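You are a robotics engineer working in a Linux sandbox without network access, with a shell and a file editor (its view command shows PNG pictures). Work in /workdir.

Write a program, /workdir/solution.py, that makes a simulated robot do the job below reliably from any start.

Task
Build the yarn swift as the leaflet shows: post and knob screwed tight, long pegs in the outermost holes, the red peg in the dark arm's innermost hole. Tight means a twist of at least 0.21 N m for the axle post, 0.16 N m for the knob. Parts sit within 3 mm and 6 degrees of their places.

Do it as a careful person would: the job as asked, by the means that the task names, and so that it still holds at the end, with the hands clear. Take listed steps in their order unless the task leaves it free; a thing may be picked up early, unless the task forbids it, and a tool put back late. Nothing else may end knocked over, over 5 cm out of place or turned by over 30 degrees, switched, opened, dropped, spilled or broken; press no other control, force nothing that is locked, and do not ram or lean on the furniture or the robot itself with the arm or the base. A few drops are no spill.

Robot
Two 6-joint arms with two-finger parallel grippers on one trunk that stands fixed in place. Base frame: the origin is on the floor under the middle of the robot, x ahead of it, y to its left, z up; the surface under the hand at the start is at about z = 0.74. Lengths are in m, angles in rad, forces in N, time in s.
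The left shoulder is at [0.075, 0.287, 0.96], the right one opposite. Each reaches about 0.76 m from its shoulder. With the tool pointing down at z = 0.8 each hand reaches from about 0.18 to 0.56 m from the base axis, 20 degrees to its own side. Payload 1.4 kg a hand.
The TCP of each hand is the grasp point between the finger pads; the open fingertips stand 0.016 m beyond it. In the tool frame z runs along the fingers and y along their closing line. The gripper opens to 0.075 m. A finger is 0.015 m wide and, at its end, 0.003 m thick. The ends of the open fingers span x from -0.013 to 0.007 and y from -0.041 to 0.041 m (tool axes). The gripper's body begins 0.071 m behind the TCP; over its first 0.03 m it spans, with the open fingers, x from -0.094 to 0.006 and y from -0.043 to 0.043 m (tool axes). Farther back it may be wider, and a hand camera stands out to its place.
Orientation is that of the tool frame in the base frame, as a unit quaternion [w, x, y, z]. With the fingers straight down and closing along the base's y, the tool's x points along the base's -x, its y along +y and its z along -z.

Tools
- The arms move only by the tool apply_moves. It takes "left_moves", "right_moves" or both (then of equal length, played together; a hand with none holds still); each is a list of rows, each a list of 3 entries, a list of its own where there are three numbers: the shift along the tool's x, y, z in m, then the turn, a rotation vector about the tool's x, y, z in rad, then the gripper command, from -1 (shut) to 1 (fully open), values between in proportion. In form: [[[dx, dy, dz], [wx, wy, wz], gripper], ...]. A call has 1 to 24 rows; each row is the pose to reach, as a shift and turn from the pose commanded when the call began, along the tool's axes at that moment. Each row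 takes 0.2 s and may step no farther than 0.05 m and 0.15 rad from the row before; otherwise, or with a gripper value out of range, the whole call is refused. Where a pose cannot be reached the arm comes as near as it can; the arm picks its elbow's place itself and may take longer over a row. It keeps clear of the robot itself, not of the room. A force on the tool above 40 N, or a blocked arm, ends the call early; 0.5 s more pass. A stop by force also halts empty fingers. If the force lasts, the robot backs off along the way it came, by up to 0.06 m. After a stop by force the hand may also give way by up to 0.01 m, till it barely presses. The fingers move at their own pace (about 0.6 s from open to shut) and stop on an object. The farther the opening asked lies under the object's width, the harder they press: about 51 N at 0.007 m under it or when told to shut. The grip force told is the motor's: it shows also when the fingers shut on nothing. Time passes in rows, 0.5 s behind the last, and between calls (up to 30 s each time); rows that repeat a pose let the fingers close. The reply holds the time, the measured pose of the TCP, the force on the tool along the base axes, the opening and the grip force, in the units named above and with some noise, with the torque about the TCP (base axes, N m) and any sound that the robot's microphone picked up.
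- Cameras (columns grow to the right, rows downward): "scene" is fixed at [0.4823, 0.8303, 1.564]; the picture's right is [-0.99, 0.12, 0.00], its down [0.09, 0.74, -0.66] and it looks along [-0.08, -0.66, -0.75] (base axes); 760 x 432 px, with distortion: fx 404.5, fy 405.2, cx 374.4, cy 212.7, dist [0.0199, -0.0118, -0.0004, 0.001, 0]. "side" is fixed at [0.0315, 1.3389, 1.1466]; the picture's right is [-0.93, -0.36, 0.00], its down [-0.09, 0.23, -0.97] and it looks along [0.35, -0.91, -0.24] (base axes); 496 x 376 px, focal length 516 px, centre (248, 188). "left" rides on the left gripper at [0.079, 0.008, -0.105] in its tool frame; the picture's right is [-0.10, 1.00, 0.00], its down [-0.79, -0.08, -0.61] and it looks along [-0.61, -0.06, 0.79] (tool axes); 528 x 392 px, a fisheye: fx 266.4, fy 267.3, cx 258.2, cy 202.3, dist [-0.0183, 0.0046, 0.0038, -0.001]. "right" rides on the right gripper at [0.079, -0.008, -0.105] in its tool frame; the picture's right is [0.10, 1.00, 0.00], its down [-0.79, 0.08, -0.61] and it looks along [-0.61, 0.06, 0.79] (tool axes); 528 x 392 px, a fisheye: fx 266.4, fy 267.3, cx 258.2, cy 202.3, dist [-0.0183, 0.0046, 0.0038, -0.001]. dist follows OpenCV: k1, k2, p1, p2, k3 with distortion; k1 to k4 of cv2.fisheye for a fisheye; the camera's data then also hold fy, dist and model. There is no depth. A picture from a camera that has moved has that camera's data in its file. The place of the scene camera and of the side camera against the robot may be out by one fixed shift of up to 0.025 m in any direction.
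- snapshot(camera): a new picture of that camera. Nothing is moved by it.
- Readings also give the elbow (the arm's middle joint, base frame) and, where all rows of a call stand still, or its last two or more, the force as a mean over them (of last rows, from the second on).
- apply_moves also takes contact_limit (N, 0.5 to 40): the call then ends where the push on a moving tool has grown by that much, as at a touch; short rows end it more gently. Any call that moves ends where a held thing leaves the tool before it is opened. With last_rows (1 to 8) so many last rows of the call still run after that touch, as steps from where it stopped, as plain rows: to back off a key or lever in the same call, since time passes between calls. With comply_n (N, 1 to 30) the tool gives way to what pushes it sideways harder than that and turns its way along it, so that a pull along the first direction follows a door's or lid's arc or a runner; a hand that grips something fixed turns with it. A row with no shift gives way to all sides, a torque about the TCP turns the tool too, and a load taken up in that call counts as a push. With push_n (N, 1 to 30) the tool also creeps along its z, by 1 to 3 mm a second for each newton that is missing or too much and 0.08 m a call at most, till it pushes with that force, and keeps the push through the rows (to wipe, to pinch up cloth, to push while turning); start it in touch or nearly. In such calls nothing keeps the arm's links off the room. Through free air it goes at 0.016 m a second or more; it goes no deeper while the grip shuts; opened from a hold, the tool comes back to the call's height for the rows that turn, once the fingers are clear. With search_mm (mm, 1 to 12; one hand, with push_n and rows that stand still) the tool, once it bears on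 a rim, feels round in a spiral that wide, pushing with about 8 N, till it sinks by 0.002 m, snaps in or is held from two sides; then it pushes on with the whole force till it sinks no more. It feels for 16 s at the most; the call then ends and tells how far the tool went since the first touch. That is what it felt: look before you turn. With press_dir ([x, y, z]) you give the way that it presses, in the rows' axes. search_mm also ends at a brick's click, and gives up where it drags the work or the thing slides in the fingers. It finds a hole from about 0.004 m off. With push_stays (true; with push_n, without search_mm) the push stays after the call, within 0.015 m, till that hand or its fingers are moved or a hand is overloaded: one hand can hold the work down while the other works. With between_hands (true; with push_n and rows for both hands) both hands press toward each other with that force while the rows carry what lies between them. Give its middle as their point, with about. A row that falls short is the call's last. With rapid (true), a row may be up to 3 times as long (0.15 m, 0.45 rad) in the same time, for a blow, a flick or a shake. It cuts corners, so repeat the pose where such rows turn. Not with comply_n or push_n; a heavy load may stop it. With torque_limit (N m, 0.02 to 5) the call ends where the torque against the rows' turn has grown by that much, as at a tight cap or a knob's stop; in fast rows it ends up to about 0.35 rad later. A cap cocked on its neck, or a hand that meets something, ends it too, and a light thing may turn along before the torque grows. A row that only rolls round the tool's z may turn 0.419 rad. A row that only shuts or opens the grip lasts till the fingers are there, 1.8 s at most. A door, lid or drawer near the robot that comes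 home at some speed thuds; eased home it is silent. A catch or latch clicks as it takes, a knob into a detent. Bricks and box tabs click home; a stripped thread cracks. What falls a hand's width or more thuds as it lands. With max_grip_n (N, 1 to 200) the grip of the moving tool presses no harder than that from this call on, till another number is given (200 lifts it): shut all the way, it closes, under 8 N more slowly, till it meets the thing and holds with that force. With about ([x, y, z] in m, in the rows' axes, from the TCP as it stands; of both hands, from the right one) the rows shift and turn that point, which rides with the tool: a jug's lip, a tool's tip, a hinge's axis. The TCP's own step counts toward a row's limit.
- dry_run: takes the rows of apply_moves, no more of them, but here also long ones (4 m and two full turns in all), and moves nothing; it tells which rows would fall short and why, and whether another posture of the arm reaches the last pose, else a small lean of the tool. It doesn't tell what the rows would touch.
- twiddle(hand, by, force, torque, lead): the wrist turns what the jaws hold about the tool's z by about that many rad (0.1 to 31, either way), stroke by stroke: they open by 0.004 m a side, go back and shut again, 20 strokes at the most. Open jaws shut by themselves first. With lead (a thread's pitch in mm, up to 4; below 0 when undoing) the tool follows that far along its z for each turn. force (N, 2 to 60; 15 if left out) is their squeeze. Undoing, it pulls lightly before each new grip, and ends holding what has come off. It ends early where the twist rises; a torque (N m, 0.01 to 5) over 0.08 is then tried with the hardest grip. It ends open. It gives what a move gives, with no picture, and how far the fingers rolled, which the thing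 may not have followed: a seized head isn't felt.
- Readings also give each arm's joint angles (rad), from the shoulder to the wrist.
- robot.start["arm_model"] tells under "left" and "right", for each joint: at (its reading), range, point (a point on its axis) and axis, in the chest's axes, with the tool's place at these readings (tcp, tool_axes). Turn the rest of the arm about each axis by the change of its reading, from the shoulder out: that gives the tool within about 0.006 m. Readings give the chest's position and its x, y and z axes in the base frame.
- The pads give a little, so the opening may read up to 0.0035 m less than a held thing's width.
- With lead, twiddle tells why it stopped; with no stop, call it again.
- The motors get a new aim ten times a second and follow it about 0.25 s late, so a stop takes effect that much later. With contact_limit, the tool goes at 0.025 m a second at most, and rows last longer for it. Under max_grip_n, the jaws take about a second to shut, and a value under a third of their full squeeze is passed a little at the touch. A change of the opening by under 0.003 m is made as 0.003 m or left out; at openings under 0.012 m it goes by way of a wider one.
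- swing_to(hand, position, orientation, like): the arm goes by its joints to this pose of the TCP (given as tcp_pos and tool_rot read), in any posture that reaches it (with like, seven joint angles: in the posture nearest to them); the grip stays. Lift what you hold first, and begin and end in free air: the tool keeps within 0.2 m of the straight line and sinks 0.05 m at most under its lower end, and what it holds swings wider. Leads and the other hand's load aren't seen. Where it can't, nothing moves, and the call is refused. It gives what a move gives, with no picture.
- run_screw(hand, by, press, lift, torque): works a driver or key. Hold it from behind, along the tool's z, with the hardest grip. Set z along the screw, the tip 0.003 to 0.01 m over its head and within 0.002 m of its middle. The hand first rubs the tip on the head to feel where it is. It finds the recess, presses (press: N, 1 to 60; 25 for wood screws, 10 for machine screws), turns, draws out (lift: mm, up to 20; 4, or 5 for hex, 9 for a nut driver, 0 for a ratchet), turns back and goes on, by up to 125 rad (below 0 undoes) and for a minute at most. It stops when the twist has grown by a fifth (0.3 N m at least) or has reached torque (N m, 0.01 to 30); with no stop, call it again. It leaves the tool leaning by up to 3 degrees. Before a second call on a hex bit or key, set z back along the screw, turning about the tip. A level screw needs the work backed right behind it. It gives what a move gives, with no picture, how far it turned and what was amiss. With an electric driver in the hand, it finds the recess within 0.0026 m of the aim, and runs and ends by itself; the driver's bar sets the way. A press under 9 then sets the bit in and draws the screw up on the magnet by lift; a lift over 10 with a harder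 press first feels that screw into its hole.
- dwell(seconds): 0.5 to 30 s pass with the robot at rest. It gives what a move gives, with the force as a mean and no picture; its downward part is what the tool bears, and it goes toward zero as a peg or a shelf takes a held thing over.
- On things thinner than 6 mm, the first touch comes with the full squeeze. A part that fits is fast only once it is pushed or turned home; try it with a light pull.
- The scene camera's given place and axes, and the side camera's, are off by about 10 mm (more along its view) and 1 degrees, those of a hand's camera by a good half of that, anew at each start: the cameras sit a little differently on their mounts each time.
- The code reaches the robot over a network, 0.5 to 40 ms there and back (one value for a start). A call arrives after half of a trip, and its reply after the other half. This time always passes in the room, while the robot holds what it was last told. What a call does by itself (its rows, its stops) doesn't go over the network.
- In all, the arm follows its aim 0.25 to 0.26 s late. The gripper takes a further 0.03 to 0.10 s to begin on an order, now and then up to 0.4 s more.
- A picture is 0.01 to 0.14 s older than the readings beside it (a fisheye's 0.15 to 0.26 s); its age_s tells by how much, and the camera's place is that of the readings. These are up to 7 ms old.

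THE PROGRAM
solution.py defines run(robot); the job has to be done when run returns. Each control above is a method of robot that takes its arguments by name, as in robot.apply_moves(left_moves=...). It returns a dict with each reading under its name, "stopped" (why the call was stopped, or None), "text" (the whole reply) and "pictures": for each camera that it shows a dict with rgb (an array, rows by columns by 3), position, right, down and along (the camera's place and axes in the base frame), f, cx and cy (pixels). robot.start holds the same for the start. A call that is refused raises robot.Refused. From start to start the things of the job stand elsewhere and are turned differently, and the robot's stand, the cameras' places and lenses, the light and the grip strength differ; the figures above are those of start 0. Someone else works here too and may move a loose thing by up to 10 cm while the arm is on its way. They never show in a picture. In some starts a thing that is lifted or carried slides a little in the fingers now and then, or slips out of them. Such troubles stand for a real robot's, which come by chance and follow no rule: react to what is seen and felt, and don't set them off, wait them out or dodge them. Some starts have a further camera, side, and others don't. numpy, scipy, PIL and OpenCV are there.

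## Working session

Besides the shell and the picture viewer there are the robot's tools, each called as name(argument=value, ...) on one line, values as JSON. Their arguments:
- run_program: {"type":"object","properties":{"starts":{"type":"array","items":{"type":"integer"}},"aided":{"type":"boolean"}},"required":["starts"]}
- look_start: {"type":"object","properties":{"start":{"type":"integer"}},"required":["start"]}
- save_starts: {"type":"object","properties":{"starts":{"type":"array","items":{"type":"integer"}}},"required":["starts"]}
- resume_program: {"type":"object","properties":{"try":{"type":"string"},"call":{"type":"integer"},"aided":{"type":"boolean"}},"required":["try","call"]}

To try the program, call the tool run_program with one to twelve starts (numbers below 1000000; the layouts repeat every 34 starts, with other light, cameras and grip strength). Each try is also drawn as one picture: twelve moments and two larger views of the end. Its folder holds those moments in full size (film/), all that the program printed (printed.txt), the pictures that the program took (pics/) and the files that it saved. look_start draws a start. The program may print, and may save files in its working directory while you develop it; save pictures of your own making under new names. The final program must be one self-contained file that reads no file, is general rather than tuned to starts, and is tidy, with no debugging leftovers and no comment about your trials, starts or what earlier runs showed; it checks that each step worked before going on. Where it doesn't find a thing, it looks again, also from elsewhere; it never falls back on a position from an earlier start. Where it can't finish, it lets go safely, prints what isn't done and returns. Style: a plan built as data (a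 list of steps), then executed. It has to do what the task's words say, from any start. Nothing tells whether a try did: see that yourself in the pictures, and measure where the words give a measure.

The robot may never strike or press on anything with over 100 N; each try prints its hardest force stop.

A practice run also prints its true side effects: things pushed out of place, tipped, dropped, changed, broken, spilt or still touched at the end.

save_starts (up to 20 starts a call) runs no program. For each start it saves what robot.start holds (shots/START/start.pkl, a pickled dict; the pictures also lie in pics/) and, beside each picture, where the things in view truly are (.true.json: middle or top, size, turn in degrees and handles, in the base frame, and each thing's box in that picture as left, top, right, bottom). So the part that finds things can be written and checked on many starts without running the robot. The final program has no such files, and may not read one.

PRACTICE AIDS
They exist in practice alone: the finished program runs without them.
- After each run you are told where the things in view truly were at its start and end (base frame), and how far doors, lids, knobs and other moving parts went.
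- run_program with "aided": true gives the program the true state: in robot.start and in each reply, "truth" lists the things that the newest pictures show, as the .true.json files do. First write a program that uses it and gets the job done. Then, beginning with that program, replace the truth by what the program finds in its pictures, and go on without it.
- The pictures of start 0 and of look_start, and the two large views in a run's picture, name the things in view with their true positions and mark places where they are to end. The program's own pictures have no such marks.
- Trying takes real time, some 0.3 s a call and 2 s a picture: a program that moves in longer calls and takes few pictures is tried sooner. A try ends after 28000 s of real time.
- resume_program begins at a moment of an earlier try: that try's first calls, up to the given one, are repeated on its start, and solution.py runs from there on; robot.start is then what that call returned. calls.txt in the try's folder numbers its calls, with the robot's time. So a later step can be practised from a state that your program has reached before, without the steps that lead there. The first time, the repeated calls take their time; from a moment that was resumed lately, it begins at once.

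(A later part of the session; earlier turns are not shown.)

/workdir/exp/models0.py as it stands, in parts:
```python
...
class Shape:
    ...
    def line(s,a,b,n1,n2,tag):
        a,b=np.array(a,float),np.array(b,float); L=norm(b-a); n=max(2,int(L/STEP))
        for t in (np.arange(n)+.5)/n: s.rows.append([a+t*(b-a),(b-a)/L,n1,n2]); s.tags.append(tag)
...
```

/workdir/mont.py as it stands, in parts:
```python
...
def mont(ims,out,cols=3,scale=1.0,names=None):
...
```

```bash
cd /workdir && cat exp/models0.py && cat exp/base0.py && cat exp/e6.py | head -80
```

```text
from exp.core0 import *
STEP=0.003
class Shape:
    """Edges (point, tangent, two face normals), round flanks and solids."""
    def __init__(s): s.rows=[]; s.tags=[]; s.flanks=[]; s.boxes=[]; s.cyls=[]; s.holes=[]
    def line(s,a,b,n1,n2,tag):
        a,b=np.array(a,float),np.array(b,float); L=norm(b-a); n=max(2,int(L/STEP))
        for t in (np.arange(n)+.5)/n: s.rows.append([a+t*(b-a),(b-a)/L,n1,n2]); s.tags.append(tag)
    def ring(s,x,z,r,up,tag,hole=False):
        n=max(14,int(6.28*r/STEP))
        for a in np.arange(n)*2*np.pi/n:
            o=np.array([np.cos(a),np.sin(a),0]); s.rows.append([[x,0,z]+r*o,np.cross(Z,o),up*Z,up*Z*0.999 if hole else o]); s.tags.append(tag)
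    def done(s):
        s.P,s.T,s.N1,s.N2=np.array(s.rows,float).transpose(1,0,2); s.tags=np.array(s.tags); return s
def bar(L,W,H,nw=0,up=True,holes=(),stud=None):
    s=Shape(); l=L/2; w=W/2; n=nw/2
    if not nw: prof=[(-l,0),(l,0),(l,H),(-l,H)]
    elif up: prof=[(-l,0),(l,0),(l,H),(n,H),(n,H/2),(-n,H/2),(-n,H),(-l,H)]
    else: prof=[(-l,0),(-n,0),(-n,H/2),(n,H/2),(n,0),(l,0),(l,H),(-l,H)]
    pts=[np.array([x,0,z]) for x,z in prof]; N=[unit(np.cross(Y,pts[(i+1)%len(pts)]-pts[i]))*1 for i in range(len(pts))]
    for i,a in enumerate(pts):
        b=pts[(i+1)%len(pts)]
        for sg in (1,-1): s.line(a+sg*w*Y,b+sg*w*Y,N[i],sg*Y,f'side{i}')
        s.line(a-w*Y,a+w*Y,N[i-1],N[i],f'x{i}')
    for x,r in holes: s.ring(x,H/2 if (up and nw and abs(x)<n) else H,r,1,f'hole{x:+.3f}',True)
    if nw:
        s.boxes=[((sg*(l+n)/2,0,H/2),((l-n)/2,w,H/2)) for sg in (1,-1)]+[((0,0,H/4 if up else H*.75),(n+.002,w,H/4))]
    else: s.boxes=[((0,0,H/2),(l,w,H/2))]
    if stud: s.cyls.append((0.004,H/2,stud)); 
    return s.done()
def lathe(segs,hole=None):
    s=Shape()
    for i,(r,z0,z1) in enumerate(segs):
        s.ring(0,z0,r,-1,f'bot{i}'); s.ring(0,z1,r,1,f'top{i}'); s.flanks.append((r,z0,z1,f'flank{i}')); s.cyls.append((r,z0,z1))
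    if hole: s.ring(0,segs[-1][2],hole,1,'hole',True)
    return s.done()
H3=[(sg*x,0.005) for sg in (1,-1) for x in (0.19,0.16,0.13)]
SH={'swift base':bar(.3,.04,.024,.04,True,stud=.036),'cross foot':bar(.3,.04,.024,.04,False,[(0,.0045)]),
 'dark arm':bar(.42,.032,.02,.032,True,[(0,.0045)]+H3),'light arm':bar(.42,.032,.02,.032,False,[(0,.0045)]+H3),
 'peg holder':bar(.27,.05,.022),'glide washer':lathe([(.02,0,.008)],.0045),'knob':lathe([(.0167,0,.02)],.004),
 'long peg':lathe([(.008,.017,.10)]),'short peg':lathe([(.008,.017,.05)]),'axle post':lathe([(.015,0,.044),(.004,.044,.094)])}
def truthpose(t):
    n=t['name']; c=t['centre']; y=np.radians(t['yaw'])
    if n=='axle post' and t['tilt']>45: return frame(c,rot(Z*y)@rot(Y*np.pi/2))@frame((0,0,-.047))
    if n=='peg holder': y+=np.pi/2
    return flat(c[0],c[1],t['foot_top_z'][0],y)
def samples(sh,eye):
    """eye in part frame -> P,T,outward,is_outline,tags"""
    v=eye-sh.P; f1=(v*sh.N1).sum(1)>0; f2=(v*sh.N2).sum(1)>0; k=f1|f2
    P=[sh.P[k]];T=[sh.T[k]];O=[(sh.N1+sh.N2)[k]];S=[(f1^f2)[k]];G=[sh.tags[k]]
    hole=np.char.startswith(G[0],'hole'); O[0][hole]=np.cross(T[0][hole],Z)
    d=np.hypot(*eye[:2])
    for r,z0,z1,tag in sh.flanks:
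        if d<=r: continue
        n=max(2,int((z1-z0)/STEP)); z=z0+(np.arange(n)+.5)/n*(z1-z0)
        for sg in (1,-1):
            a=math.atan2(eye[1],eye[0])+sg*math.acos(r/d); o=np.array([np.cos(a),np.sin(a),0])
            P.append(r*o+z[:,None]*Z);T.append(np.tile(Z,(n,1)));O.append(np.tile(o,(n,1)));S.append(np.ones(n,bool));G.append(np.array([tag]*n))
    return [np.concatenate(x) for x in (P,T,O,S,G)]
def blocked(sh,eye,P,m=0.0004):
    d=P-eye; out=np.zeros(len(P),bool); d=np.where(np.abs(d)<1e-9,1e-9,d)
    for c,h in sh.boxes:
        a=(np.array(c)-h+m-eye)/d; b=(np.array(c)+h-m-eye)/d
        t0=np.minimum(a,b).max(1); t1=np.maximum(a,b).min(1); out|=(t0<t1)&(t0<1)&(t1>0)
    for r,z0,z1 in sh.cyls:
        A=(d[:,:2]**2).sum(1); B=d[:,:2]@eye[:2]; D=B*B-A*(eye[:2]@eye[:2]-(r-m)**2); q=np.sqrt(np.maximum(D,0))
        a=(z0+m-eye[2])/d[:,2]; b=(z1-m-eye[2])/d[:,2]
        t0=np.maximum((-B-q)/A,np.minimum(a,b)); t1=np.minimum((-B+q)/A,np.maximum(a,b)); out|=(D>0)&(t0<t1)&(t0<1)&(t1>0)
    return out
def handmask(v,hand):
    l=np.log(v.img+6); sat=l.max(2)-l.min(2); g=v.img.mean(2)
    m=((np.abs(v.blue)<0.2)&(g<105)); m[:160]=0
    m=ndimage.binary_opening(m,iterations=1); lab,n=ndimage.label(m); k=lab[370,264] or np.bincount(lab[330:].ravel())[1:].argmax()+1
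    m=ndimage.binary_dilation(ndimage.binary_fill_holes(lab==k),iterations=4)
    yy,xx=np.mgrid[:392,:528]; m|=np.hypot(xx-v.c[0],yy-v.c[1])>255; m|=(yy>320)|(yy<3)|(xx<3)|(xx>524)
    return m
def measure(v,C,objs,R,which=None):
    """-> list per object of dict(P(part frame), m (plane normal, camera frame), ...)"""
    out=[]
    for i,(sh,T) in enumerate(objs):
        if which is not None and i not in which: out.append(None); continue
        M=inv(C)@T; eye=inv(M)[:3,3]; P,Tn,O,S,G=samples(sh,eye)
        Pc=apply(M,P); uv=v.project(Pc); k=(uv[:,0]>0)&(uv[:,0]<527)&(uv[:,1]>0)&(uv[:,1]<391)&(Pc[:,2]>0)
        k[k]=~v.mask[uv[k,1].astype(int),uv[k,0].astype(int)]
        if R>3: k&=S
        for sh2,T2 in objs:
            if k.any(): k[k]=~blocked(sh2,apply(inv(T2),C[:3,3]),apply(inv(T2)@T,P[k]))
        if k.sum()<5: out.append(None); continue
        P,Tn,O,S,G,Pc,uv=[x[k] for x in (P,Tn,O,S,G,Pc,uv)]
        t=v.project(apply(M,P+Tn*1e-4))-uv; sp=np.linalg.norm(t,axis=1)*STEP/1e-4; t=unit(t); n=np.c_[-t[:,1],t[:,0]]
        o=v.project(apply(M,P+O*1e-4))-uv; n*=np.sign((n*o).sum(1)+1e-12)[:,None]
        ss=np.arange(-R-1.5,R+1.51,0.5); pts=uv[:,None]+ss[None,:,None]*n[:,None]
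        if R>3:
            b=np.clip(sample(v.blue,pts),-0.1,0.3); g=b[:,4:]-b[:,:-4]; g=np.maximum(g,0); thr=0.08
        else:
            I=sample(v.img,pts); g=np.linalg.norm(I[:,3:-1]-I[:,1:-3],axis=2); thr=8
        so=ss[2:-2]; sc=g*np.exp(-0.5*(so/(R*0.9))**2); pk=(g[:,1:-1]>=g[:,:-2])&(g[:,1:-1]>=g[:,2:])
        j=(sc[:,1:-1]*pk).argmax(1)+1; ar=np.arange(len(j)); a,b,c=g[ar,j-1],g[ar,j],g[ar,j+1]
        ok=pk[ar,j-1]&(b>thr); d=so[j]+0.25*np.clip((a-c)/np.minimum(a-2*b+c,-1e-6),-1,1)
        ray=v.rays(uv+d[:,None]*n); m=unit(np.cross(ray,Tn@M[:3,:3].T)); m*=np.sign(((v.rays(uv+(d[:,None]+1)*n)-ray)*m).sum(1))[:,None]
        out.append(dict(P=P[ok],m=m[ok],w=np.minimum(1,sp/3)[ok],G=G[ok],d=d[ok],uv=uv,hit=(uv+d[:,None]*n)[ok],S=S[ok],O=O[ok]))
    return out
def pair(ms,C,T,scale):
    Pw=apply(T,ms['P']); rel=Pw-C[:3,3]; dist=np.linalg.norm(rel,axis=1); g=ms['m']@C[:3,:3].T*(266/dist)[:,None]
    r=(g*rel).sum(1); w=ms['w']/(1+(r/scale)**2)**2
    return r,w,np.c_[g,np.cross(rel,g)],np.c_[g,np.cross(Pw-T[:3,3],g)]
def fitcam(v,C,objs,Rs=(30,30,20,14,8,5,2,2)):
    C0=C
    for R in Rs:
        ms=measure(v,C,objs,R)
        for it in range(4):
            W=np.diag([1/.01**2]*3+[1/.1**2]*3)*(R*R/4); H=W.copy(); b=W@offset(C,C0)
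            for m,(sh,T) in zip(ms,objs):
                if m is None: continue
                r,w,Jc,Jo=pair(m,C,T,max(1,R/2)); H+=Jc.T@(Jc*w[:,None]); b+=Jc.T@(w*r)
            C=nudge(C,np.linalg.solve(H,b))
    return C
def draw(v,ms,k=2):
    im=cv2.resize(v.rgb[...,::-1],None,fx=k,fy=k,interpolation=cv2.INTER_CUBIC)
    for m in ms:
        if m is None: continue
        for p in m['uv']: cv2.circle(im,tuple(np.round(((p+.5)*k-.5)*16).astype(int)),10,(0,255,0),-1,cv2.LINE_AA,4)
    return im
import time, pickle, math
import numpy as np
from scipy.spatial.transform import Rotation as Ro
np.set_printoptions(precision=4,suppress=True,linewidth=200)
def Rz(a): return Ro.from_rotvec([0,0,a]).as_matrix()
def Ry(a): return Ro.from_rotvec([0,a,0]).as_matrix()
def Rx(a): return Ro.from_rotvec([a,0,0]).as_matrix()
DOWN=np.diag([-1.,1,-1])
def tool(yaw,tilt=0,roll=0): return Rz(yaw)@Ry(-tilt)@DOWN@Rz(roll)
def quat(R):
    q=Ro.from_matrix(R).as_quat(); return [float(q[3]),float(q[0]),float(q[1]),float(q[2])]
def mat(q): return Ro.from_quat([q[1],q[2],q[3],q[0]]).as_matrix()
class Rob:
    def __init__(s,robot):
        s.r=robot; s.last=robot.start; s.log=[]; s.grip={'left':1,'right':1}; s.cmd={}
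        for h in s.grip: s.cmd[h]=s.pose(h)
    def call(s,name,**k):
        t=time.time()
        try: r=getattr(s.r,name)(**k)
        except s.r.Refused as e:
            print('REFUSED',name,e); return None
        if 'left_tcp_pos' in r: s.last=r
        e={kk:v for kk,v in r.items() if kk!='pictures'}
        if name=='snapshot': e['pic']=dict(r['pictures'][k['camera']])
        s.log.append((name,k,e,dict(s.cmd),time.time()-t))
        return r
    def pose(s,h): return np.array(s.last[h+'_tcp_pos']),mat(s.last[h+'_tool_rot'])
    def swing(s,h,p,R):
        s.cmd[h]=(np.array(p,float),R)
        return s.call('swing_to',hand=h,position=[float(x) for x in p],orientation=quat(R))
    def move(s,h,p,R=None,grip=None,step=0.03,hold=0,**k):
        p0,R0=s.cmd[h]
        if R is None: R=R0
        if grip is not None: s.grip[h]=grip
        d=R0.T@(np.array(p)-p0); w=Ro.from_matrix(R0.T@R).as_rotvec()
        n=max(1,int(np.ceil(max(np.linalg.norm(d)/step,np.linalg.norm(w)/0.14))))
        rows=[[(d*i/n).tolist(),(w*i/n).tolist(),s.grip[h]] for i in list(range(1,n+1))+[n]*hold]
        s.cmd[h]=(np.array(p,float),R)
        return s.call('apply_moves',**{h+'_moves':rows},**k)
    def err(s,h):
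        p,R=s.pose(h);p0,R0=s.cmd[h]
        return 'dp',(p-p0)*1000,'dr',np.degrees(Ro.from_matrix(R@R0.T).as_rotvec()),'F',s.last[h+'_contact_force'],s.last[h+'_moment']
    def snap(s,c): return s.call('snapshot',camera=c)
    def save(s): pickle.dump(s.log,open('log.pkl','wb'))cat: exp/e6.py: No such file or directory
```

```bash
cd /workdir && cat e6.py && cat e7.py && cat e9.py && cat e2.py e3.py tab.py
```

```text
from exp.core0 import *
import pickle
from scipy.optimize import least_squares
def nominal(h):
    s=SIDE[h]; R=rot([-0.4964,-0.5476,1.6013] if s>0 else [-0.5335,-0.4841,1.4150]); return frame([.0793,.008*s,-.105],R)
def torque(h,q):
    T,P,A,Ts=chain(h,q); s=SIDE[h]
    coms=[(1,1.2,[.08,.3*s,1.09]),(2,1.0,[.2,.3*s,1.28]),(3,.45,[.35,.3*s,1.25]),(4,.4,[.325,.3*s,1.19]),(5,.6,[.32,.3*s,1.13])]
    tau=np.zeros(6)
    for j,m,c in coms:
        c=apply(Ts[j],c)
        for i in range(j+1): tau[i]+=A[i]@np.cross(c-P[i],-Z*9.81*m)
    return tau
def data(s,h):
    d=pickle.load(open(f'v/ba{s}.pkl','rb')); out=[]
    for (hh,r,g),C,Q,cov in zip(d['S'],d['C'],d['Q'],d['cov']):
        if hh==h: out.append((q6(r,h),C,Q[0]>.65 and np.sqrt(np.diag(cov)[3:].max())<.002,cov))
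    return out
def jac(h,q):
    T,P,A,_=chain(h,q); return T,np.r_[np.cross(A,T[:3,3]-P).T,A.T]
if __name__=='__main__':
  for s in (0,2,7):
    for h in SIDE:
        D=[d for d in data(s,h) if d[2]]; taus=[torque(h,d[0]) for d in D]
        def model(x,q,tau):
            dq=np.r_[x[:5],0]+np.r_[0,x[5:9],0]*tau
            return frame(x[15:18],rot(x[18:21]))@chain(h,q+dq)[0]@nudge(nominal(h),x[9:15])
        def res(x): return np.r_[np.concatenate([offset(model(x,d[0],t),d[1])*([1000]*3+[200]*3) for d,t in zip(D,taus)]),x[15:]*1e4]
        r=least_squares(res,np.zeros(21),loss='soft_l1'); x=r.x
        E=res(x)[:-6].reshape(-1,6)
        print(s,h,len(D),'off',np.degrees(x[:5]),'k',np.degrees(x[5:9]),'mount',x[9:12]*1000,np.degrees(x[12:15]),'rms',E.std(0)*([1]*3+[57.3/200]*3))
        if s==0 and h=='left' or s==7 and h=='right':
            for d,t in list(zip(D,taus))[:28]:
                Tt=d[1]@inv(nudge(nominal(h),x[9:15])); T,J=jac(h,d[0]); print(d[0],np.round(np.degrees(np.linalg.solve(J,offset(T,Tt))),2),np.round(t[1:],2))
from exp.models0 import *
from e2 import shots
from e6 import nominal
import pickle
from mont import mont
# vertices of left hand's fingers (x, |y|-g/2, z)
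d=pickle.load(open('shots/0/start.pkl','rb')); v=View(d['pictures']['left'])
M0=nudge(nominal('left'),np.array([4,-2,-4,0,0,0])*1e-3)
px={-1:[(403,560),(388,160),(374,104),(356,104),(295,210),(85,448),(66,498)],1:[(878,470),(835,100),(839,56),(857,56),(935,152),(1140,340),(1214,485)]}
V={}
for sg in px:
    r=v.rays(np.array(px[sg])/3.5+[90,150]-.36)@M0[:3,:3].T; o=M0[:3,3]; L=[]
    for i,x in enumerate(r):
        t=(sg*.0375-o[1])/x[1] if i<3 else ((.016-o[2])/x[2] if i==3 else (.005-o[0])/x[0])
        p=o+t*x; L.append([p[0],sg*p[1]-.0375,p[2]])
    V[sg]=np.array(L); print(V[sg]*1000)
X0=np.array([V[-1],V[1]])
X0[:,:3]=[[-.06,0,-.055],[-.008,0,.008],[-.002,0,.016]]; X0[:,3]=[-.002,.003,.016]
cams=[]
for s in range(34):
    d=pickle.load(open(f'shots/{s}/start.pkl','rb'))
    for h in SIDE:
        L=[(View(d['pictures'][h]),.075)]
        if s in (0,2,7): L+=[(View(p),r[h+'_finger_gap']) for hh,r,p in [x for x in shots(f'runs/008_start{s}') if x[0]==h][:6]]
        cams.append([h,L,nominal(h),s])
def pts(h,g):
    A=[];
    for f in (0,1):
        sg=(2*f-1)*SIDE[h]
        for i in range(6):
            n=[24,4,2,8,20,7][i]
            for t in (np.arange(n)+.5)/n: A.append((f,i,t,sg))
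    return np.array(A)
def world(Xv,A,g):
    f,i,t,sg=A[:,0].astype(int),A[:,1].astype(int),A[:,2:3],A[:,3]
    P=Xv[f,i]*(1-t)+Xv[f,i+1]*t; T=Xv[f,i+1]-Xv[f,i]; P[:,1]=sg*(P[:,1]+g/2); T[:,1]*=sg
    return P,unit(T)
def meas(v,M,Xv,A,g,R):
    P,T=world(Xv,A,g); I=inv(M); uv=v.project(apply(I,P)); t=unit(v.project(apply(I,P+T*1e-4))-uv); n=np.c_[-t[:,1],t[:,0]]*-A[:,3:4]
    ss=np.arange(-R-1.5,R+1.51,0.5); im=sample(v.img,uv[:,None]+ss[None,:,None]*n[:,None])
    l=np.log(im+6); hand=(np.abs(l[...,2]-l[...,0]+.03)<.22)&(im.mean(2)<105)
    dd=im[:,3:-1]-im[:,1:-3]; gg=np.linalg.norm(dd,axis=2)
    if R>3:
        hf=ndimage.uniform_filter1d(hand.astype(float),5,axis=1); j=np.arange(2,len(ss)-2); gg=gg**.5*np.maximum(0,hf[:,np.maximum(j-4,0)]-hf[:,np.minimum(j+4,len(ss)-1)])*10
    so=ss[2:-2]; sc=gg*np.exp(-0.5*(so/(R*0.9))**2); pk=(gg[:,1:-1]>=gg[:,:-2])&(gg[:,1:-1]>=gg[:,2:])
    j=(sc[:,1:-1]*pk).argmax(1)+1; ar=np.arange(len(j)); a,b,c=gg[ar,j-1],gg[ar,j],gg[ar,j+1]
    ok=pk[ar,j-1]&(b>8); d=so[j]+0.25*np.clip((a-c)/np.minimum(a-2*b+c,-1e-6),-1,1)
    if g<.01: ok&=A[:,1]>2
    ray=v.rays(uv+d[:,None]*n); m=unit(np.cross(ray,T@M[:3,:3]))
    return A[ok],m[ok],uv
Xv=X0.copy(); nv=Xv.size
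for stage,R in enumerate((25,25,16,10,10,6,6,4,4,2.5,2.5,2,2,2,2,2,2)):
    MS=[[meas(v,c[2],Xv,pts(c[0],g),g,R) for v,g in c[1]] for c in cams]
    for it in range(3):
        H=np.eye(nv)*(1/.01**2 if stage>3 else 1e14); b=H@(X0-Xv).ravel(); keep=[]; rs=[]
        for c,ms in zip(cams,MS):
            W=np.diag([1/.005**2]*3+[1/.01**2]*3)*(max(1,R/2)**2*10); Aa=W.copy(); a=W@offset(c[2],nominal(c[0])); B=np.zeros((6,nv)); rr=[]
            for (v,g),(A,m,_) in zip(c[1],ms):
                P,T=world(Xv,A,g); rel=P-c[2][:3,3]; G=m@c[2][:3,:3].T*(266/np.linalg.norm(rel,axis=1))[:,None]; r=(G*rel).sum(1); w=10/(1+(r/max(.7,R/2))**2)**2
                Jc=np.c_[G,np.cross(rel,G)]; Jo=np.zeros((len(r),2,7,3)); G2=G.copy(); G2[:,1]*=A[:,3]; ar=np.arange(len(r)); f,i=A[:,0].astype(int),A[:,1].astype(int)
                Jo[ar,f,i]=G2*(1-A[:,2:3]); Jo[ar,f,i+1]=G2*A[:,2:3]; Jo=Jo.reshape(len(r),-1)
                Aa+=Jc.T@(Jc*w[:,None]); a+=Jc.T@(w*r); B-=Jc.T@(Jo*w[:,None]); H+=Jo.T@(Jo*w[:,None]); b-=Jo.T@(w*r); rr+=list(r)
            Ai=np.linalg.inv(Aa); H-=B.T@Ai@B; b-=B.T@Ai@a; keep.append((Ai,a,B)); rs.append((np.abs(rr)<.5).sum()/(130*len(ms)))
        x=np.linalg.solve(H,b); Xv=Xv+x.reshape(Xv.shape)
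        for c,(Ai,a,B) in zip(cams,keep): c[2]=nudge(c[2],Ai@(a-B@x))
print(Xv*1000); print(np.round(rs,2))
E=np.array([offset(nominal(c[0]),c[2]) for c in cams])*([1000]*3+[57.3]*3); print(E.mean(0),E.std(0))
for c,e in zip(cams,E):
    if c[3] in (0,2,7): print(c[3],c[0],e)
pickle.dump((Xv,{(c[3],c[0]):c[2] for c in cams}),open('v/fingers.pkl','wb'))
mont([draw(cams[k][1][j][0],[dict(uv=MS[k][j][2])],3)[450:1050,250:1350] for k,j in ((0,1),(1,4),(9,0),(20,0))],'v/a.png',2,.8)
from e8 import *
for s in (0,2,7):
    for h in SIDE:
        sd=SIDE[h]; d=pickle.load(open(f'v/ba{s}.pkl','rb')); D=[]; prev=None; dirs=np.zeros(6)
        for (hh,r,g),C,Q,cov in zip(d['S'],d['C'],d['Q'],d['cov']):
            if hh!=h: continue
            q=q6(r,h)
            if prev is not None: dirs=np.where(np.abs(q-prev)>.008,np.sign(q-prev),dirs)
            prev=q
            if Q[0]>.75 and np.sqrt(np.diag(cov)[3:].max())<.002: D.append((q,C,dirs.copy(),torque(h,q)))
        def model(x,q,dr,t):
            dq=x[:6]+np.r_[0,x[6:10],0]*t+x[16:22]*dr+np.r_[0,0,0,x[22:24],0]*np.tanh(t/.03)
            return nudge(frame((.06,.3*sd,.9)),x[10:16])@frame((-.06,-.3*sd,-.9))@chain(h,q+dq)[0]
        def res(x):
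            M=shifted(MT[s,h],[0,0,-.0007])
            return np.r_[np.concatenate([offset(model(x,d[0],d[2],d[3])@M,d[1])*([1000]*3+[250]*3) for d in D]),x*10]
        r=least_squares(res,np.zeros(24),loss='soft_l1',f_scale=.4); x=r.x; E=res(x)[:6*len(D)].reshape(-1,6)
        print(s,h,len(D),'rms',np.round(1.48*np.median(np.abs(E),0)*([1]*3+[57.3/250]*3),2),'off',np.round(x[:6]*57.3,2),'k',np.round(x[6:10]*57.3,2),'base',np.round(x[10:13]*1000,1),np.round(x[13:16]*57.3,2),'dir',np.round(x[16:22]*57.3,2),np.round(x[22:]*57.3,2))
from exp.core0 import *
import pickle
def shots(run):
    L=pickle.load(open(run+'/log.pkl','rb')); out=[]; last=None
    for l in L:
        if 'left_tcp_pos' in l[2]: last=l[2]
        if l[0]=='snapshot': out.append((l[1]['camera'],last,l[2]['pic']))
    return out
if __name__=='__main__':
  for run in ('runs/004_start0','runs/005_start14'):
    for h,r,p in shots(run)[::2]:
        T=readpose(r,h); F=chain(h,q6(r,h))[0]; C=campose(p)
        print(h,(inv(T)@C)[:3,3]*1000,rotvec(inv(T)@C)*1000,(inv(F)@C)[:3,3]*1000,offset(T,F)*1000,p['age_s'])
from exp.models0 import *
from e2 import shots
from mont import mont
import json,glob
def truth(s):
    th={}
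    for f in glob.glob(f'shots/{s}/pics/*.true.json'):
        for t in json.load(open(f))['things']: th[(t['name'],tuple(t['centre']))]=t
    return [t for t in th.values() if t['name'] in SH]
if __name__=='__main__':
  objs=[(SH[t['name']],truthpose(t)) for t in truth(0)]
  ims=[]
  for i,(h,r,p) in enumerate(shots('runs/004_start0')):
    v=View(p); v.mask=handmask(v,h); C=fitcam(v,v.given,objs); e=offset(v.given,C); T=readpose(r,h)
    print(i,e[:3]*1000,np.degrees(e[3:]),'tcp',(carry(C[:3,3],T[:3,3])@e)[:3]*1000,q6(r,h))
    if i in (1,8,20,22): ims.append(draw(v,measure(v,C,objs,2)))
  mont(ims,'v/a.png',2,0.9)
import json,glob,pickle,numpy as np
for s in range(34):
    th={}
    for f in glob.glob(f'shots/{s}/pics/*.true.json'):
        for t in json.load(open(f))['things']:
            th[(t['name'],tuple(t['centre']))]=t
    d=pickle.load(open(f'shots/{s}/start.pkl','rb'))
    out=[]
    for n in ['swift base','cross foot','axle post','glide washer','knob','dark arm','light arm','peg holder']:
        for (nn,c),t in th.items():
            if nn==n: out.append(f"{n.split()[-1][:4] if 'arm' not in n else n[:4]}({c[0]:.2f},{c[1]:.2f},{t['yaw']:.0f})")
    z=[t['foot_top_z'][0] for t in th.values() if t['name']=='swift base']
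    print(s,z,' '.join(out), set(t['name'] for t in th.values())-set(['swift base','cross foot','axle post','glide washer','knob','dark arm','light arm','peg holder','long peg','short peg']), list(d['pictures']).__len__())
```

View /workdir/start0/pics/000_scene.png

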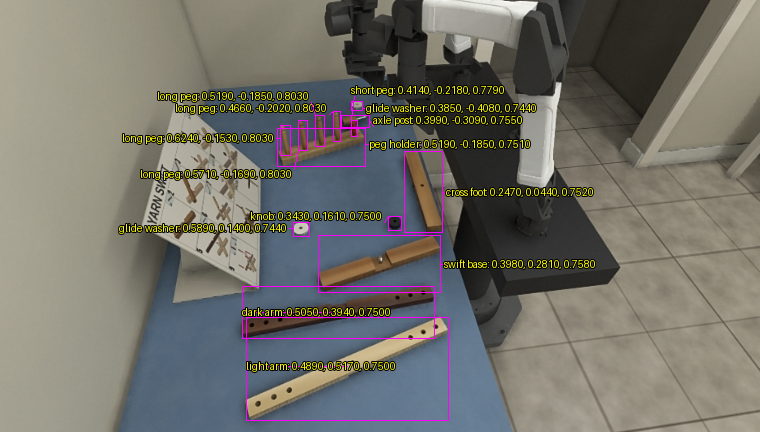

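View /workdir/start0/pics/000_left.png

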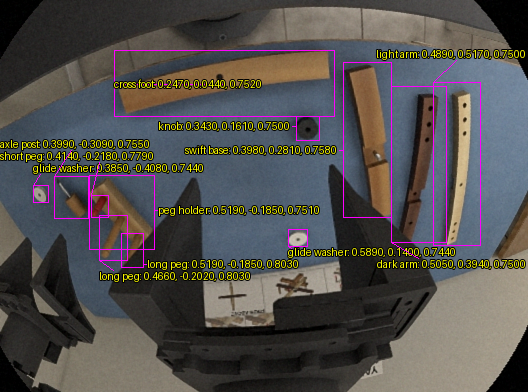

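```bash
cd /workdir && python3 tab.py && python3 - <<'E'
import json
d=json.load(open('shots/0/pics/000_scene.true.json'))
for t in d['things']: print(t)
print({k:v for k,v in d.items() if k!='things'})
E
cat runs/003_start14/printed.txt | head -20; cat mont.py
```

```text
0 [0.74] base(0.40,0.28,-166) foot(0.25,0.04,91) post(0.40,-0.31,-166) wash(0.59,0.14,98) wash(0.39,-0.41,55) knob(0.34,0.16,155) dark(0.51,0.39,4) ligh(0.49,0.52,16) hold(0.52,-0.18,-73) set() 4
1 [0.74] base(0.48,0.24,99) foot(0.47,0.01,-5) post(0.64,-0.18,-123) wash(0.58,0.17,-100) wash(0.70,0.12,-49) knob(0.61,0.26,-149) dark(0.53,0.47,171) ligh(0.51,0.63,165) hold(0.45,-0.17,-110) set() 4
2 [0.74] base(0.47,0.17,12) foot(0.53,-0.10,9) post(0.30,-0.33,-53) wash(0.57,0.04,-46) wash(0.33,-0.10,-20) knob(0.38,0.01,175) dark(0.46,0.31,-8) ligh(0.57,0.49,-158) hold(0.44,-0.28,-104) set() 4
3 [0.74] base(0.41,0.23,-72) foot(0.29,0.09,82) post(0.54,-0.03,-45) wash(0.54,0.12,-98) wash(0.60,0.25,103) knob(0.60,-0.12,-30) dark(0.66,0.49,178) ligh(0.55,0.61,172) hold(0.42,-0.25,-77) set() 4
4 [0.74] base(0.50,0.25,-45) foot(0.36,0.02,-4) post(0.23,0.21,52) wash(0.30,0.32,66) wash(0.54,-0.05,102) knob(0.58,0.05,43) dark(0.39,0.49,1) ligh(0.47,0.56,-176) hold(0.45,-0.15,-89) set() 4
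5 [0.74] base(0.40,0.08,-159) foot(0.34,-0.11,179) post(0.47,-0.29,0) wash(0.60,0.01,134) wash(0.21,-0.24,37) knob(0.63,-0.12,-172) dark(0.43,0.34,-10) ligh(0.43,0.55,-25) hold(0.42,-0.22,-87) set() 4
6 [0.74] base(0.49,0.21,-177) foot(0.44,0.03,-2) post(0.77,-0.13,-165) wash(0.65,-0.01,75) wash(0.40,0.13,49) knob(0.67,0.10,31) dark(0.50,0.31,172) ligh(0.54,0.64,-176) hold(0.44,-0.16,-81) set() 4
7 [0.74] base(0.51,0.07,92) foot(0.45,-0.15,1) post(0.40,-0.00,37) wash(0.65,-0.23,-16) wash(0.45,-0.35,-4) knob(0.58,0.03,50) dark(0.52,0.29,-4) ligh(0.60,0.43,-8) hold(0.44,-0.27,-88) set() 4
8 [0.74] base(0.43,0.29,101) foot(0.47,0.03,3) post(0.49,-0.07,-99) wash(0.26,0.07,121) wash(0.55,0.10,0) knob(0.59,0.26,112) dark(0.44,0.48,4) ligh(0.47,0.66,-31) hold(0.52,-0.20,-70) set() 4
9 [0.74] base(0.48,0.27,-120) foot(0.28,0.05,0) post(0.51,0.04,-10) wash(0.21,0.28,-64) wash(0.35,0.18,90) knob(0.50,-0.08,37) dark(0.36,0.48,7) ligh(0.39,0.60,3) hold(0.28,-0.11,-110) {'leaflet'} 4
10 [0.74] base(0.35,0.18,140) foot(0.55,0.07,94) post(0.28,0.01,-31) wash(0.37,-0.09,23) wash(0.66,-0.27,123) knob(0.46,0.02,75) dark(0.53,0.39,177) ligh(0.46,0.56,25) hold(0.34,-0.29,-95) set() 4
11 [0.74] base(0.46,0.17,-90) foot(0.50,-0.09,163) post(0.31,0.03,155) wash(0.30,-0.09,-142) wash(0.40,0.08,-88) knob(0.60,-0.21,95) dark(0.56,0.25,-85) ligh(0.35,0.45,85) hold(0.38,-0.23,-77) set() 4
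12 [0.74] base(0.41,0.16,-95) foot(0.26,0.23,75) post(0.41,-0.08,-13) wash(0.61,0.01,148) wash(0.58,0.14,-151) knob(0.29,0.04,149) dark(0.40,0.46,0) ligh(0.57,0.58,13) hold(0.40,-0.17,-97) set() 4
13 [0.74] base(0.56,0.15,125) foot(0.43,-0.08,-2) post(0.36,0.09,-93) wash(0.51,-0.33,158) wash(0.33,0.00,-8) knob(0.69,-0.12,-35) dark(0.51,0.39,3) ligh(0.61,0.52,-20) hold(0.54,-0.21,-90) set() 4
14 [0.74] base(0.31,0.24,113) foot(0.29,0.05,4) post(0.40,-0.07,-157) wash(0.52,-0.13,20) wash(0.30,-0.06,-156) knob(0.45,0.32,-50) dark(0.38,0.53,1) ligh(0.46,0.60,-1) hold(0.33,-0.17,-87) {'leaflet'} 4
15 [0.74] base(0.44,0.16,-173) foot(0.51,-0.09,173) post(0.33,-0.41,-87) wash(0.71,-0.20,114) wash(0.26,-0.14,-117) knob(0.50,-0.01,4) dark(0.48,0.28,6) ligh(0.54,0.40,2) hold(0.54,-0.30,-97) set() 4
16 [0.74] base(0.55,0.17,-108) foot(0.42,0.05,-87) post(0.60,-0.08,-141) wash(0.50,-0.28,-149) wash(0.71,0.01,92) knob(0.49,-0.06,-153) dark(0.56,0.39,172) ligh(0.62,0.59,-3) hold(0.51,-0.20,-90) set() 4
17 [0.74] base(0.34,0.38,17) foot(0.58,0.24,108) post(0.50,0.03,107) wash(0.25,0.04,16) wash(0.37,0.25,-11) knob(0.61,-0.07,16) dark(0.49,0.52,2) ligh(0.47,0.60,-3) hold(0.34,-0.13,-79) {'leaflet'} 4
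18 [0.74] base(0.42,0.02,177) foot(0.46,-0.15,20) post(0.28,0.19,111) wash(0.22,-0.17,153) wash(0.57,-0.31,-124) knob(0.34,-0.43,42) dark(0.41,0.33,2) ligh(0.42,0.49,-176) hold(0.34,-0.29,-84) set() 4
19 [0.74] base(0.42,0.13,84) foot(0.41,-0.09,4) post(0.23,0.04,-78) wash(0.36,-0.34,9) wash(0.22,-0.09,-134) knob(0.62,-0.19,45) dark(0.45,0.38,11) ligh(0.53,0.54,14) hold(0.32,-0.21,-89) set() 4
20 [0.74] base(0.47,0.41,9) foot(0.41,0.13,178) post(0.33,0.05,170) wash(0.44,0.20,148) wash(0.40,0.31,-35) knob(0.53,0.29,-147) dark(0.47,0.56,4) ligh(0.47,0.64,-1) hold(0.47,-0.10,-73) set() 4
21 [0.74] base(0.53,0.12,113) foot(0.70,-0.01,96) post(0.37,-0.09,-19) wash(0.32,-0.23,171) wash(0.51,-0.12,145) knob(0.53,-0.36,-115) dark(0.50,0.31,2) ligh(0.56,0.45,-175) hold(0.50,-0.25,-92) set() 4
22 [0.74] base(0.27,0.20,85) foot(0.42,-0.02,-175) post(0.56,-0.17,-76) wash(0.49,0.15,-7) wash(0.42,0.07,175) knob(0.33,-0.11,-57) dark(0.52,0.44,1) ligh(0.41,0.54,168) hold(0.37,-0.20,-90) {'leaflet'} 4
23 [0.74] base(0.44,0.18,-173) foot(0.47,-0.02,24) post(0.42,-0.32,-13) wash(0.48,-0.43,18) wash(0.58,-0.31,-10) knob(0.46,0.10,95) dark(0.60,0.35,0) ligh(0.58,0.49,-4) hold(0.43,-0.21,-81) set() 4
24 [0.74] base(0.43,0.17,-180) foot(0.29,0.03,-1) post(0.27,-0.06,137) wash(0.38,-0.25,-148) wash(0.45,0.27,139) knob(0.23,0.13,-78) dark(0.35,0.46,4) ligh(0.44,0.61,-21) hold(0.32,-0.15,-88) set() 4
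25 [0.74] base(0.51,0.28,119) foot(0.32,0.13,-75) post(0.51,0.06,-171) wash(0.60,-0.01,-136) wash(0.29,-0.17,-71) knob(0.41,-0.26,166) dark(0.49,0.47,3) ligh(0.48,0.58,-169) hold(0.50,-0.13,-68) set() 4
26 [0.74] base(0.43,0.23,-86) foot(0.35,0.20,-90) post(0.25,0.24,40) wash(0.52,0.16,-80) wash(0.48,0.02,137) knob(0.28,-0.06,-112) dark(0.47,0.69,-7) ligh(0.47,0.59,1) hold(0.41,-0.20,-63) set() 4
27 [0.74] base(0.42,0.33,-172) foot(0.63,0.12,90) post(0.34,0.25,178) wash(0.37,0.06,25) wash(0.56,0.15,26) knob(0.38,-0.24,-79) dark(0.44,0.50,-5) ligh(0.52,0.60,177) hold(0.37,-0.07,-84) set() 4
28 [0.74] base(0.43,0.29,49) foot(0.43,0.04,13) post(0.48,-0.27,4) wash(0.50,-0.06,85) wash(0.68,0.07,-79) knob(0.68,-0.01,11) dark(0.43,0.49,0) ligh(0.55,0.66,-15) hold(0.47,-0.17,-96) set() 4
29 [0.74] base(0.45,0.25,-83) foot(0.39,0.04,9) post(0.36,-0.06,-9) wash(0.23,-0.23,68) wash(0.28,0.18,-24) knob(0.56,0.15,122) dark(0.52,0.53,179) ligh(0.58,0.67,175) hold(0.32,-0.14,-90) {'leaflet'} 4
30 [0.74] base(0.55,0.12,67) foot(0.42,-0.14,-4) post(0.39,-0.39,52) wash(0.64,-0.23,-1) wash(0.30,-0.39,-85) knob(0.60,-0.07,88) dark(0.44,0.31,4) ligh(0.54,0.47,160) hold(0.41,-0.24,-82) set() 4
31 [0.74] base(0.53,0.24,-88) foot(0.37,0.31,129) post(0.52,-0.15,-12) wash(0.63,0.17,-10) wash(0.33,-0.03,160) knob(0.52,-0.26,65) dark(0.53,0.49,2) ligh(0.65,0.59,-6) hold(0.51,-0.06,-94) set() 4
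32 [0.74] base(0.43,0.11,95) foot(0.60,0.02,-114) post(0.28,-0.01,28) wash(0.65,-0.18,-15) wash(0.36,0.10,89) knob(0.56,-0.30,177) dark(0.48,0.37,5) ligh(0.51,0.51,-10) hold(0.37,-0.28,-78) set() 4
33 [0.74] base(0.45,0.24,166) foot(0.43,-0.09,-176) post(0.23,-0.09,123) wash(0.22,0.05,-167) wash(0.46,0.08,176) knob(0.45,-0.01,-154) dark(0.41,0.48,-173) ligh(0.56,0.60,172) hold(0.39,-0.24,-92) set() 4
{'name': 'swift base', 'centre': [0.398, 0.281, 0.758], 'size': [0.3, 0.04, 0.036], 'yaw': -166.0, 'tilt': 0, 'foot_top_z': [0.74, 0.776], 'box': [318, 235, 440, 292]}
{'name': 'cross foot', 'centre': [0.247, 0.044, 0.752], 'size': [0.3, 0.04, 0.024], 'yaw': 91.0, 'tilt': 0, 'foot_top_z': [0.74, 0.764], 'box': [404, 151, 442, 232]}
{'name': 'glide washer', 'centre': [0.589, 0.14, 0.744], 'size': [0.04, 0.04, 0.008], 'yaw': 98.0, 'tilt': 0, 'foot_top_z': [0.74, 0.748], 'box': [293, 222, 309, 236]}
{'name': 'glide washer', 'centre': [0.385, -0.408, 0.744], 'size': [0.04, 0.04, 0.008], 'yaw': 55.0, 'tilt': 0, 'foot_top_z': [0.74, 0.748], 'box': [351, 101, 362, 110]}
{'name': 'dark arm', 'centre': [0.505, 0.394, 0.75], 'size': [0.42, 0.032, 0.02], 'yaw': 4.0, 'tilt': 0, 'foot_top_z': [0.74, 0.76], 'box': [242, 286, 434, 338]}
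{'name': 'light arm', 'centre': [0.489, 0.517, 0.75], 'size': [0.42, 0.032, 0.02], 'yaw': 16.0, 'tilt': 0, 'foot_top_z': [0.74, 0.76], 'box': [246, 317, 448, 420]}
{'name': 'long peg', 'centre': [0.466, -0.202, 0.803], 'size': [0.016, 0.016, 0.117], 'yaw': -73.0, 'tilt': 0, 'foot_top_z': [0.745, 0.862], 'box': [333, 111, 340, 141]}
{'name': 'long peg', 'centre': [0.519, -0.185, 0.803], 'size': [0.016, 0.016, 0.117], 'yaw': -73.0, 'tilt': 0, 'foot_top_z': [0.745, 0.862], 'box': [315, 115, 324, 146]}
{'name': 'long peg', 'centre': [0.571, -0.169, 0.803], 'size': [0.016, 0.016, 0.117], 'yaw': -73.0, 'tilt': 0, 'foot_top_z': [0.745, 0.862], 'box': [298, 120, 307, 150]}
{'name': 'long peg', 'centre': [0.624, -0.153, 0.803], 'size': [0.016, 0.016, 0.117], 'yaw': -73.0, 'tilt': 0, 'foot_top_z': [0.745, 0.862], 'box': [280, 125, 290, 155]}
{'name': 'short peg', 'centre': [0.414, -0.218, 0.779], 'size': [0.016, 0.016, 0.067], 'yaw': -73.0, 'tilt': 0, 'foot_top_z': [0.745, 0.812], 'box': [351, 120, 357, 136]}
{'name': 'axle post', 'centre': [0.399, -0.309, 0.755], 'size': [0.03, 0.03, 0.094], 'yaw': -166.0, 'tilt': 90, 'foot_top_z': [0.739, 0.77], 'box': [341, 115, 369, 127]}
{'name': 'knob', 'centre': [0.343, 0.161, 0.75], 'size': [0.034, 0.034, 0.02], 'yaw': 155.0, 'tilt': 0, 'foot_top_z': [0.74, 0.76], 'box': [388, 216, 401, 230]}
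{'name': 'peg holder', 'centre': [0.519, -0.185, 0.751], 'size': [0.05, 0.27, 0.022], 'yaw': -73.0, 'tilt': 0, 'foot_top_z': [0.74, 0.762], 'box': [277, 128, 365, 166]}
{'time_s': 0.0}
import cv2,sys,numpy as np,os
def mont(ims,out,cols=3,scale=1.0,names=None):
    L=[]
    for i,im in enumerate(ims):
        n=None
        if isinstance(im,str): n=os.path.basename(im); im=cv2.imread(im)
        if names: n=names[i]
        if scale!=1: im=cv2.resize(im,None,fx=scale,fy=scale,interpolation=cv2.INTER_CUBIC if scale>1 else cv2.INTER_AREA)
        im=im.copy()
        if n: cv2.putText(im,str(n),(4,14),0,0.5,(0,255,255),1)
        L.append(im)
    H=max(i.shape[0] for i in L);W=max(i.shape[1] for i in L)
    L=[cv2.copyMakeBorder(i,0,H-i.shape[0],0,W-i.shape[1],0) for i in L]
    while len(L)%cols: L.append(np.zeros_like(L[0]))
    cv2.imwrite(out,np.vstack([np.hstack(L[i:i+cols]) for i in range(0,len(L),cols)]))
if __name__=='__main__':
    mont(sys.argv[4:],sys.argv[1],int(sys.argv[2]),float(sys.argv[3]))cat: runs/003_start14/printed.txt: No such file or directory
```

```bash
cd /workdir && cat > lay.py <<'E'
import json,glob,sys,numpy as np,cv2
from mont import mont
def things(s):
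    th={}
    for f in glob.glob(f'shots/{s}/pics/*.true.json'):
        for t in json.load(open(f))['things']: th[(t['name'],tuple(t['centre']))]=t
    return list(th.values())
def px(x,y): return (int((0.8-y)*300),int((1.0-x)*300))
if __name__=='__main__':
    ims=[]
    for s in range(34):
        im=np.full((300,420,3),255,np.uint8)
        for sd in (1,-1): cv2.circle(im,px(.06,.3*sd),int(.47*300),(200,200,200),1)
        cv2.line(im,px(.16,.45),px(.16,-.45),(0,0,0),1)
        for t in things(s):
            c=t['centre'];n=t['name'];y=np.radians(t['yaw'])
            L,W,col={'swift base':(.3,.04,(0,0,255)),'cross foot':(.3,.04,(0,160,255)),'dark arm':(.42,.032,(20,40,90)),'light arm':(.42,.032,(120,200,220)),'peg holder':(.05,.27,(0,150,0)),'axle post':(.094,.03,(255,0,255)),'knob':(.034,.034,(0,0,0)),'glide washer':(.04,.04,(255,160,0)),'long peg':(.016,.016,(0,60,0)),'short peg':(.016,.016,(0,0,255))}.get(n,(.42,.193,(180,180,180)))
            a=np.array([np.cos(y),np.sin(y)]);b=np.array([-a[1],a[0]])
            P=[px(*(np.array(c[:2])+i*a*L/2+j*b*W/2)) for i,j in((1,1),(1,-1),(-1,-1),(-1,1))]
            cv2.fillPoly(im,[np.array(P)],col) if n!='peg holder' else cv2.polylines(im,[np.array(P)],True,col)
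        cv2.putText(im,str(s),(5,20),0,.7,(0,0,0),2); cv2.rectangle(im,(0,0),(419,299),(0,0,0),1); ims.append(im)
    mont(ims[:20],'v/lay0.png',4,1); mont(ims[20:],'v/lay1.png',4,1)
E
python3 lay.py
```

```text
(no output)
```

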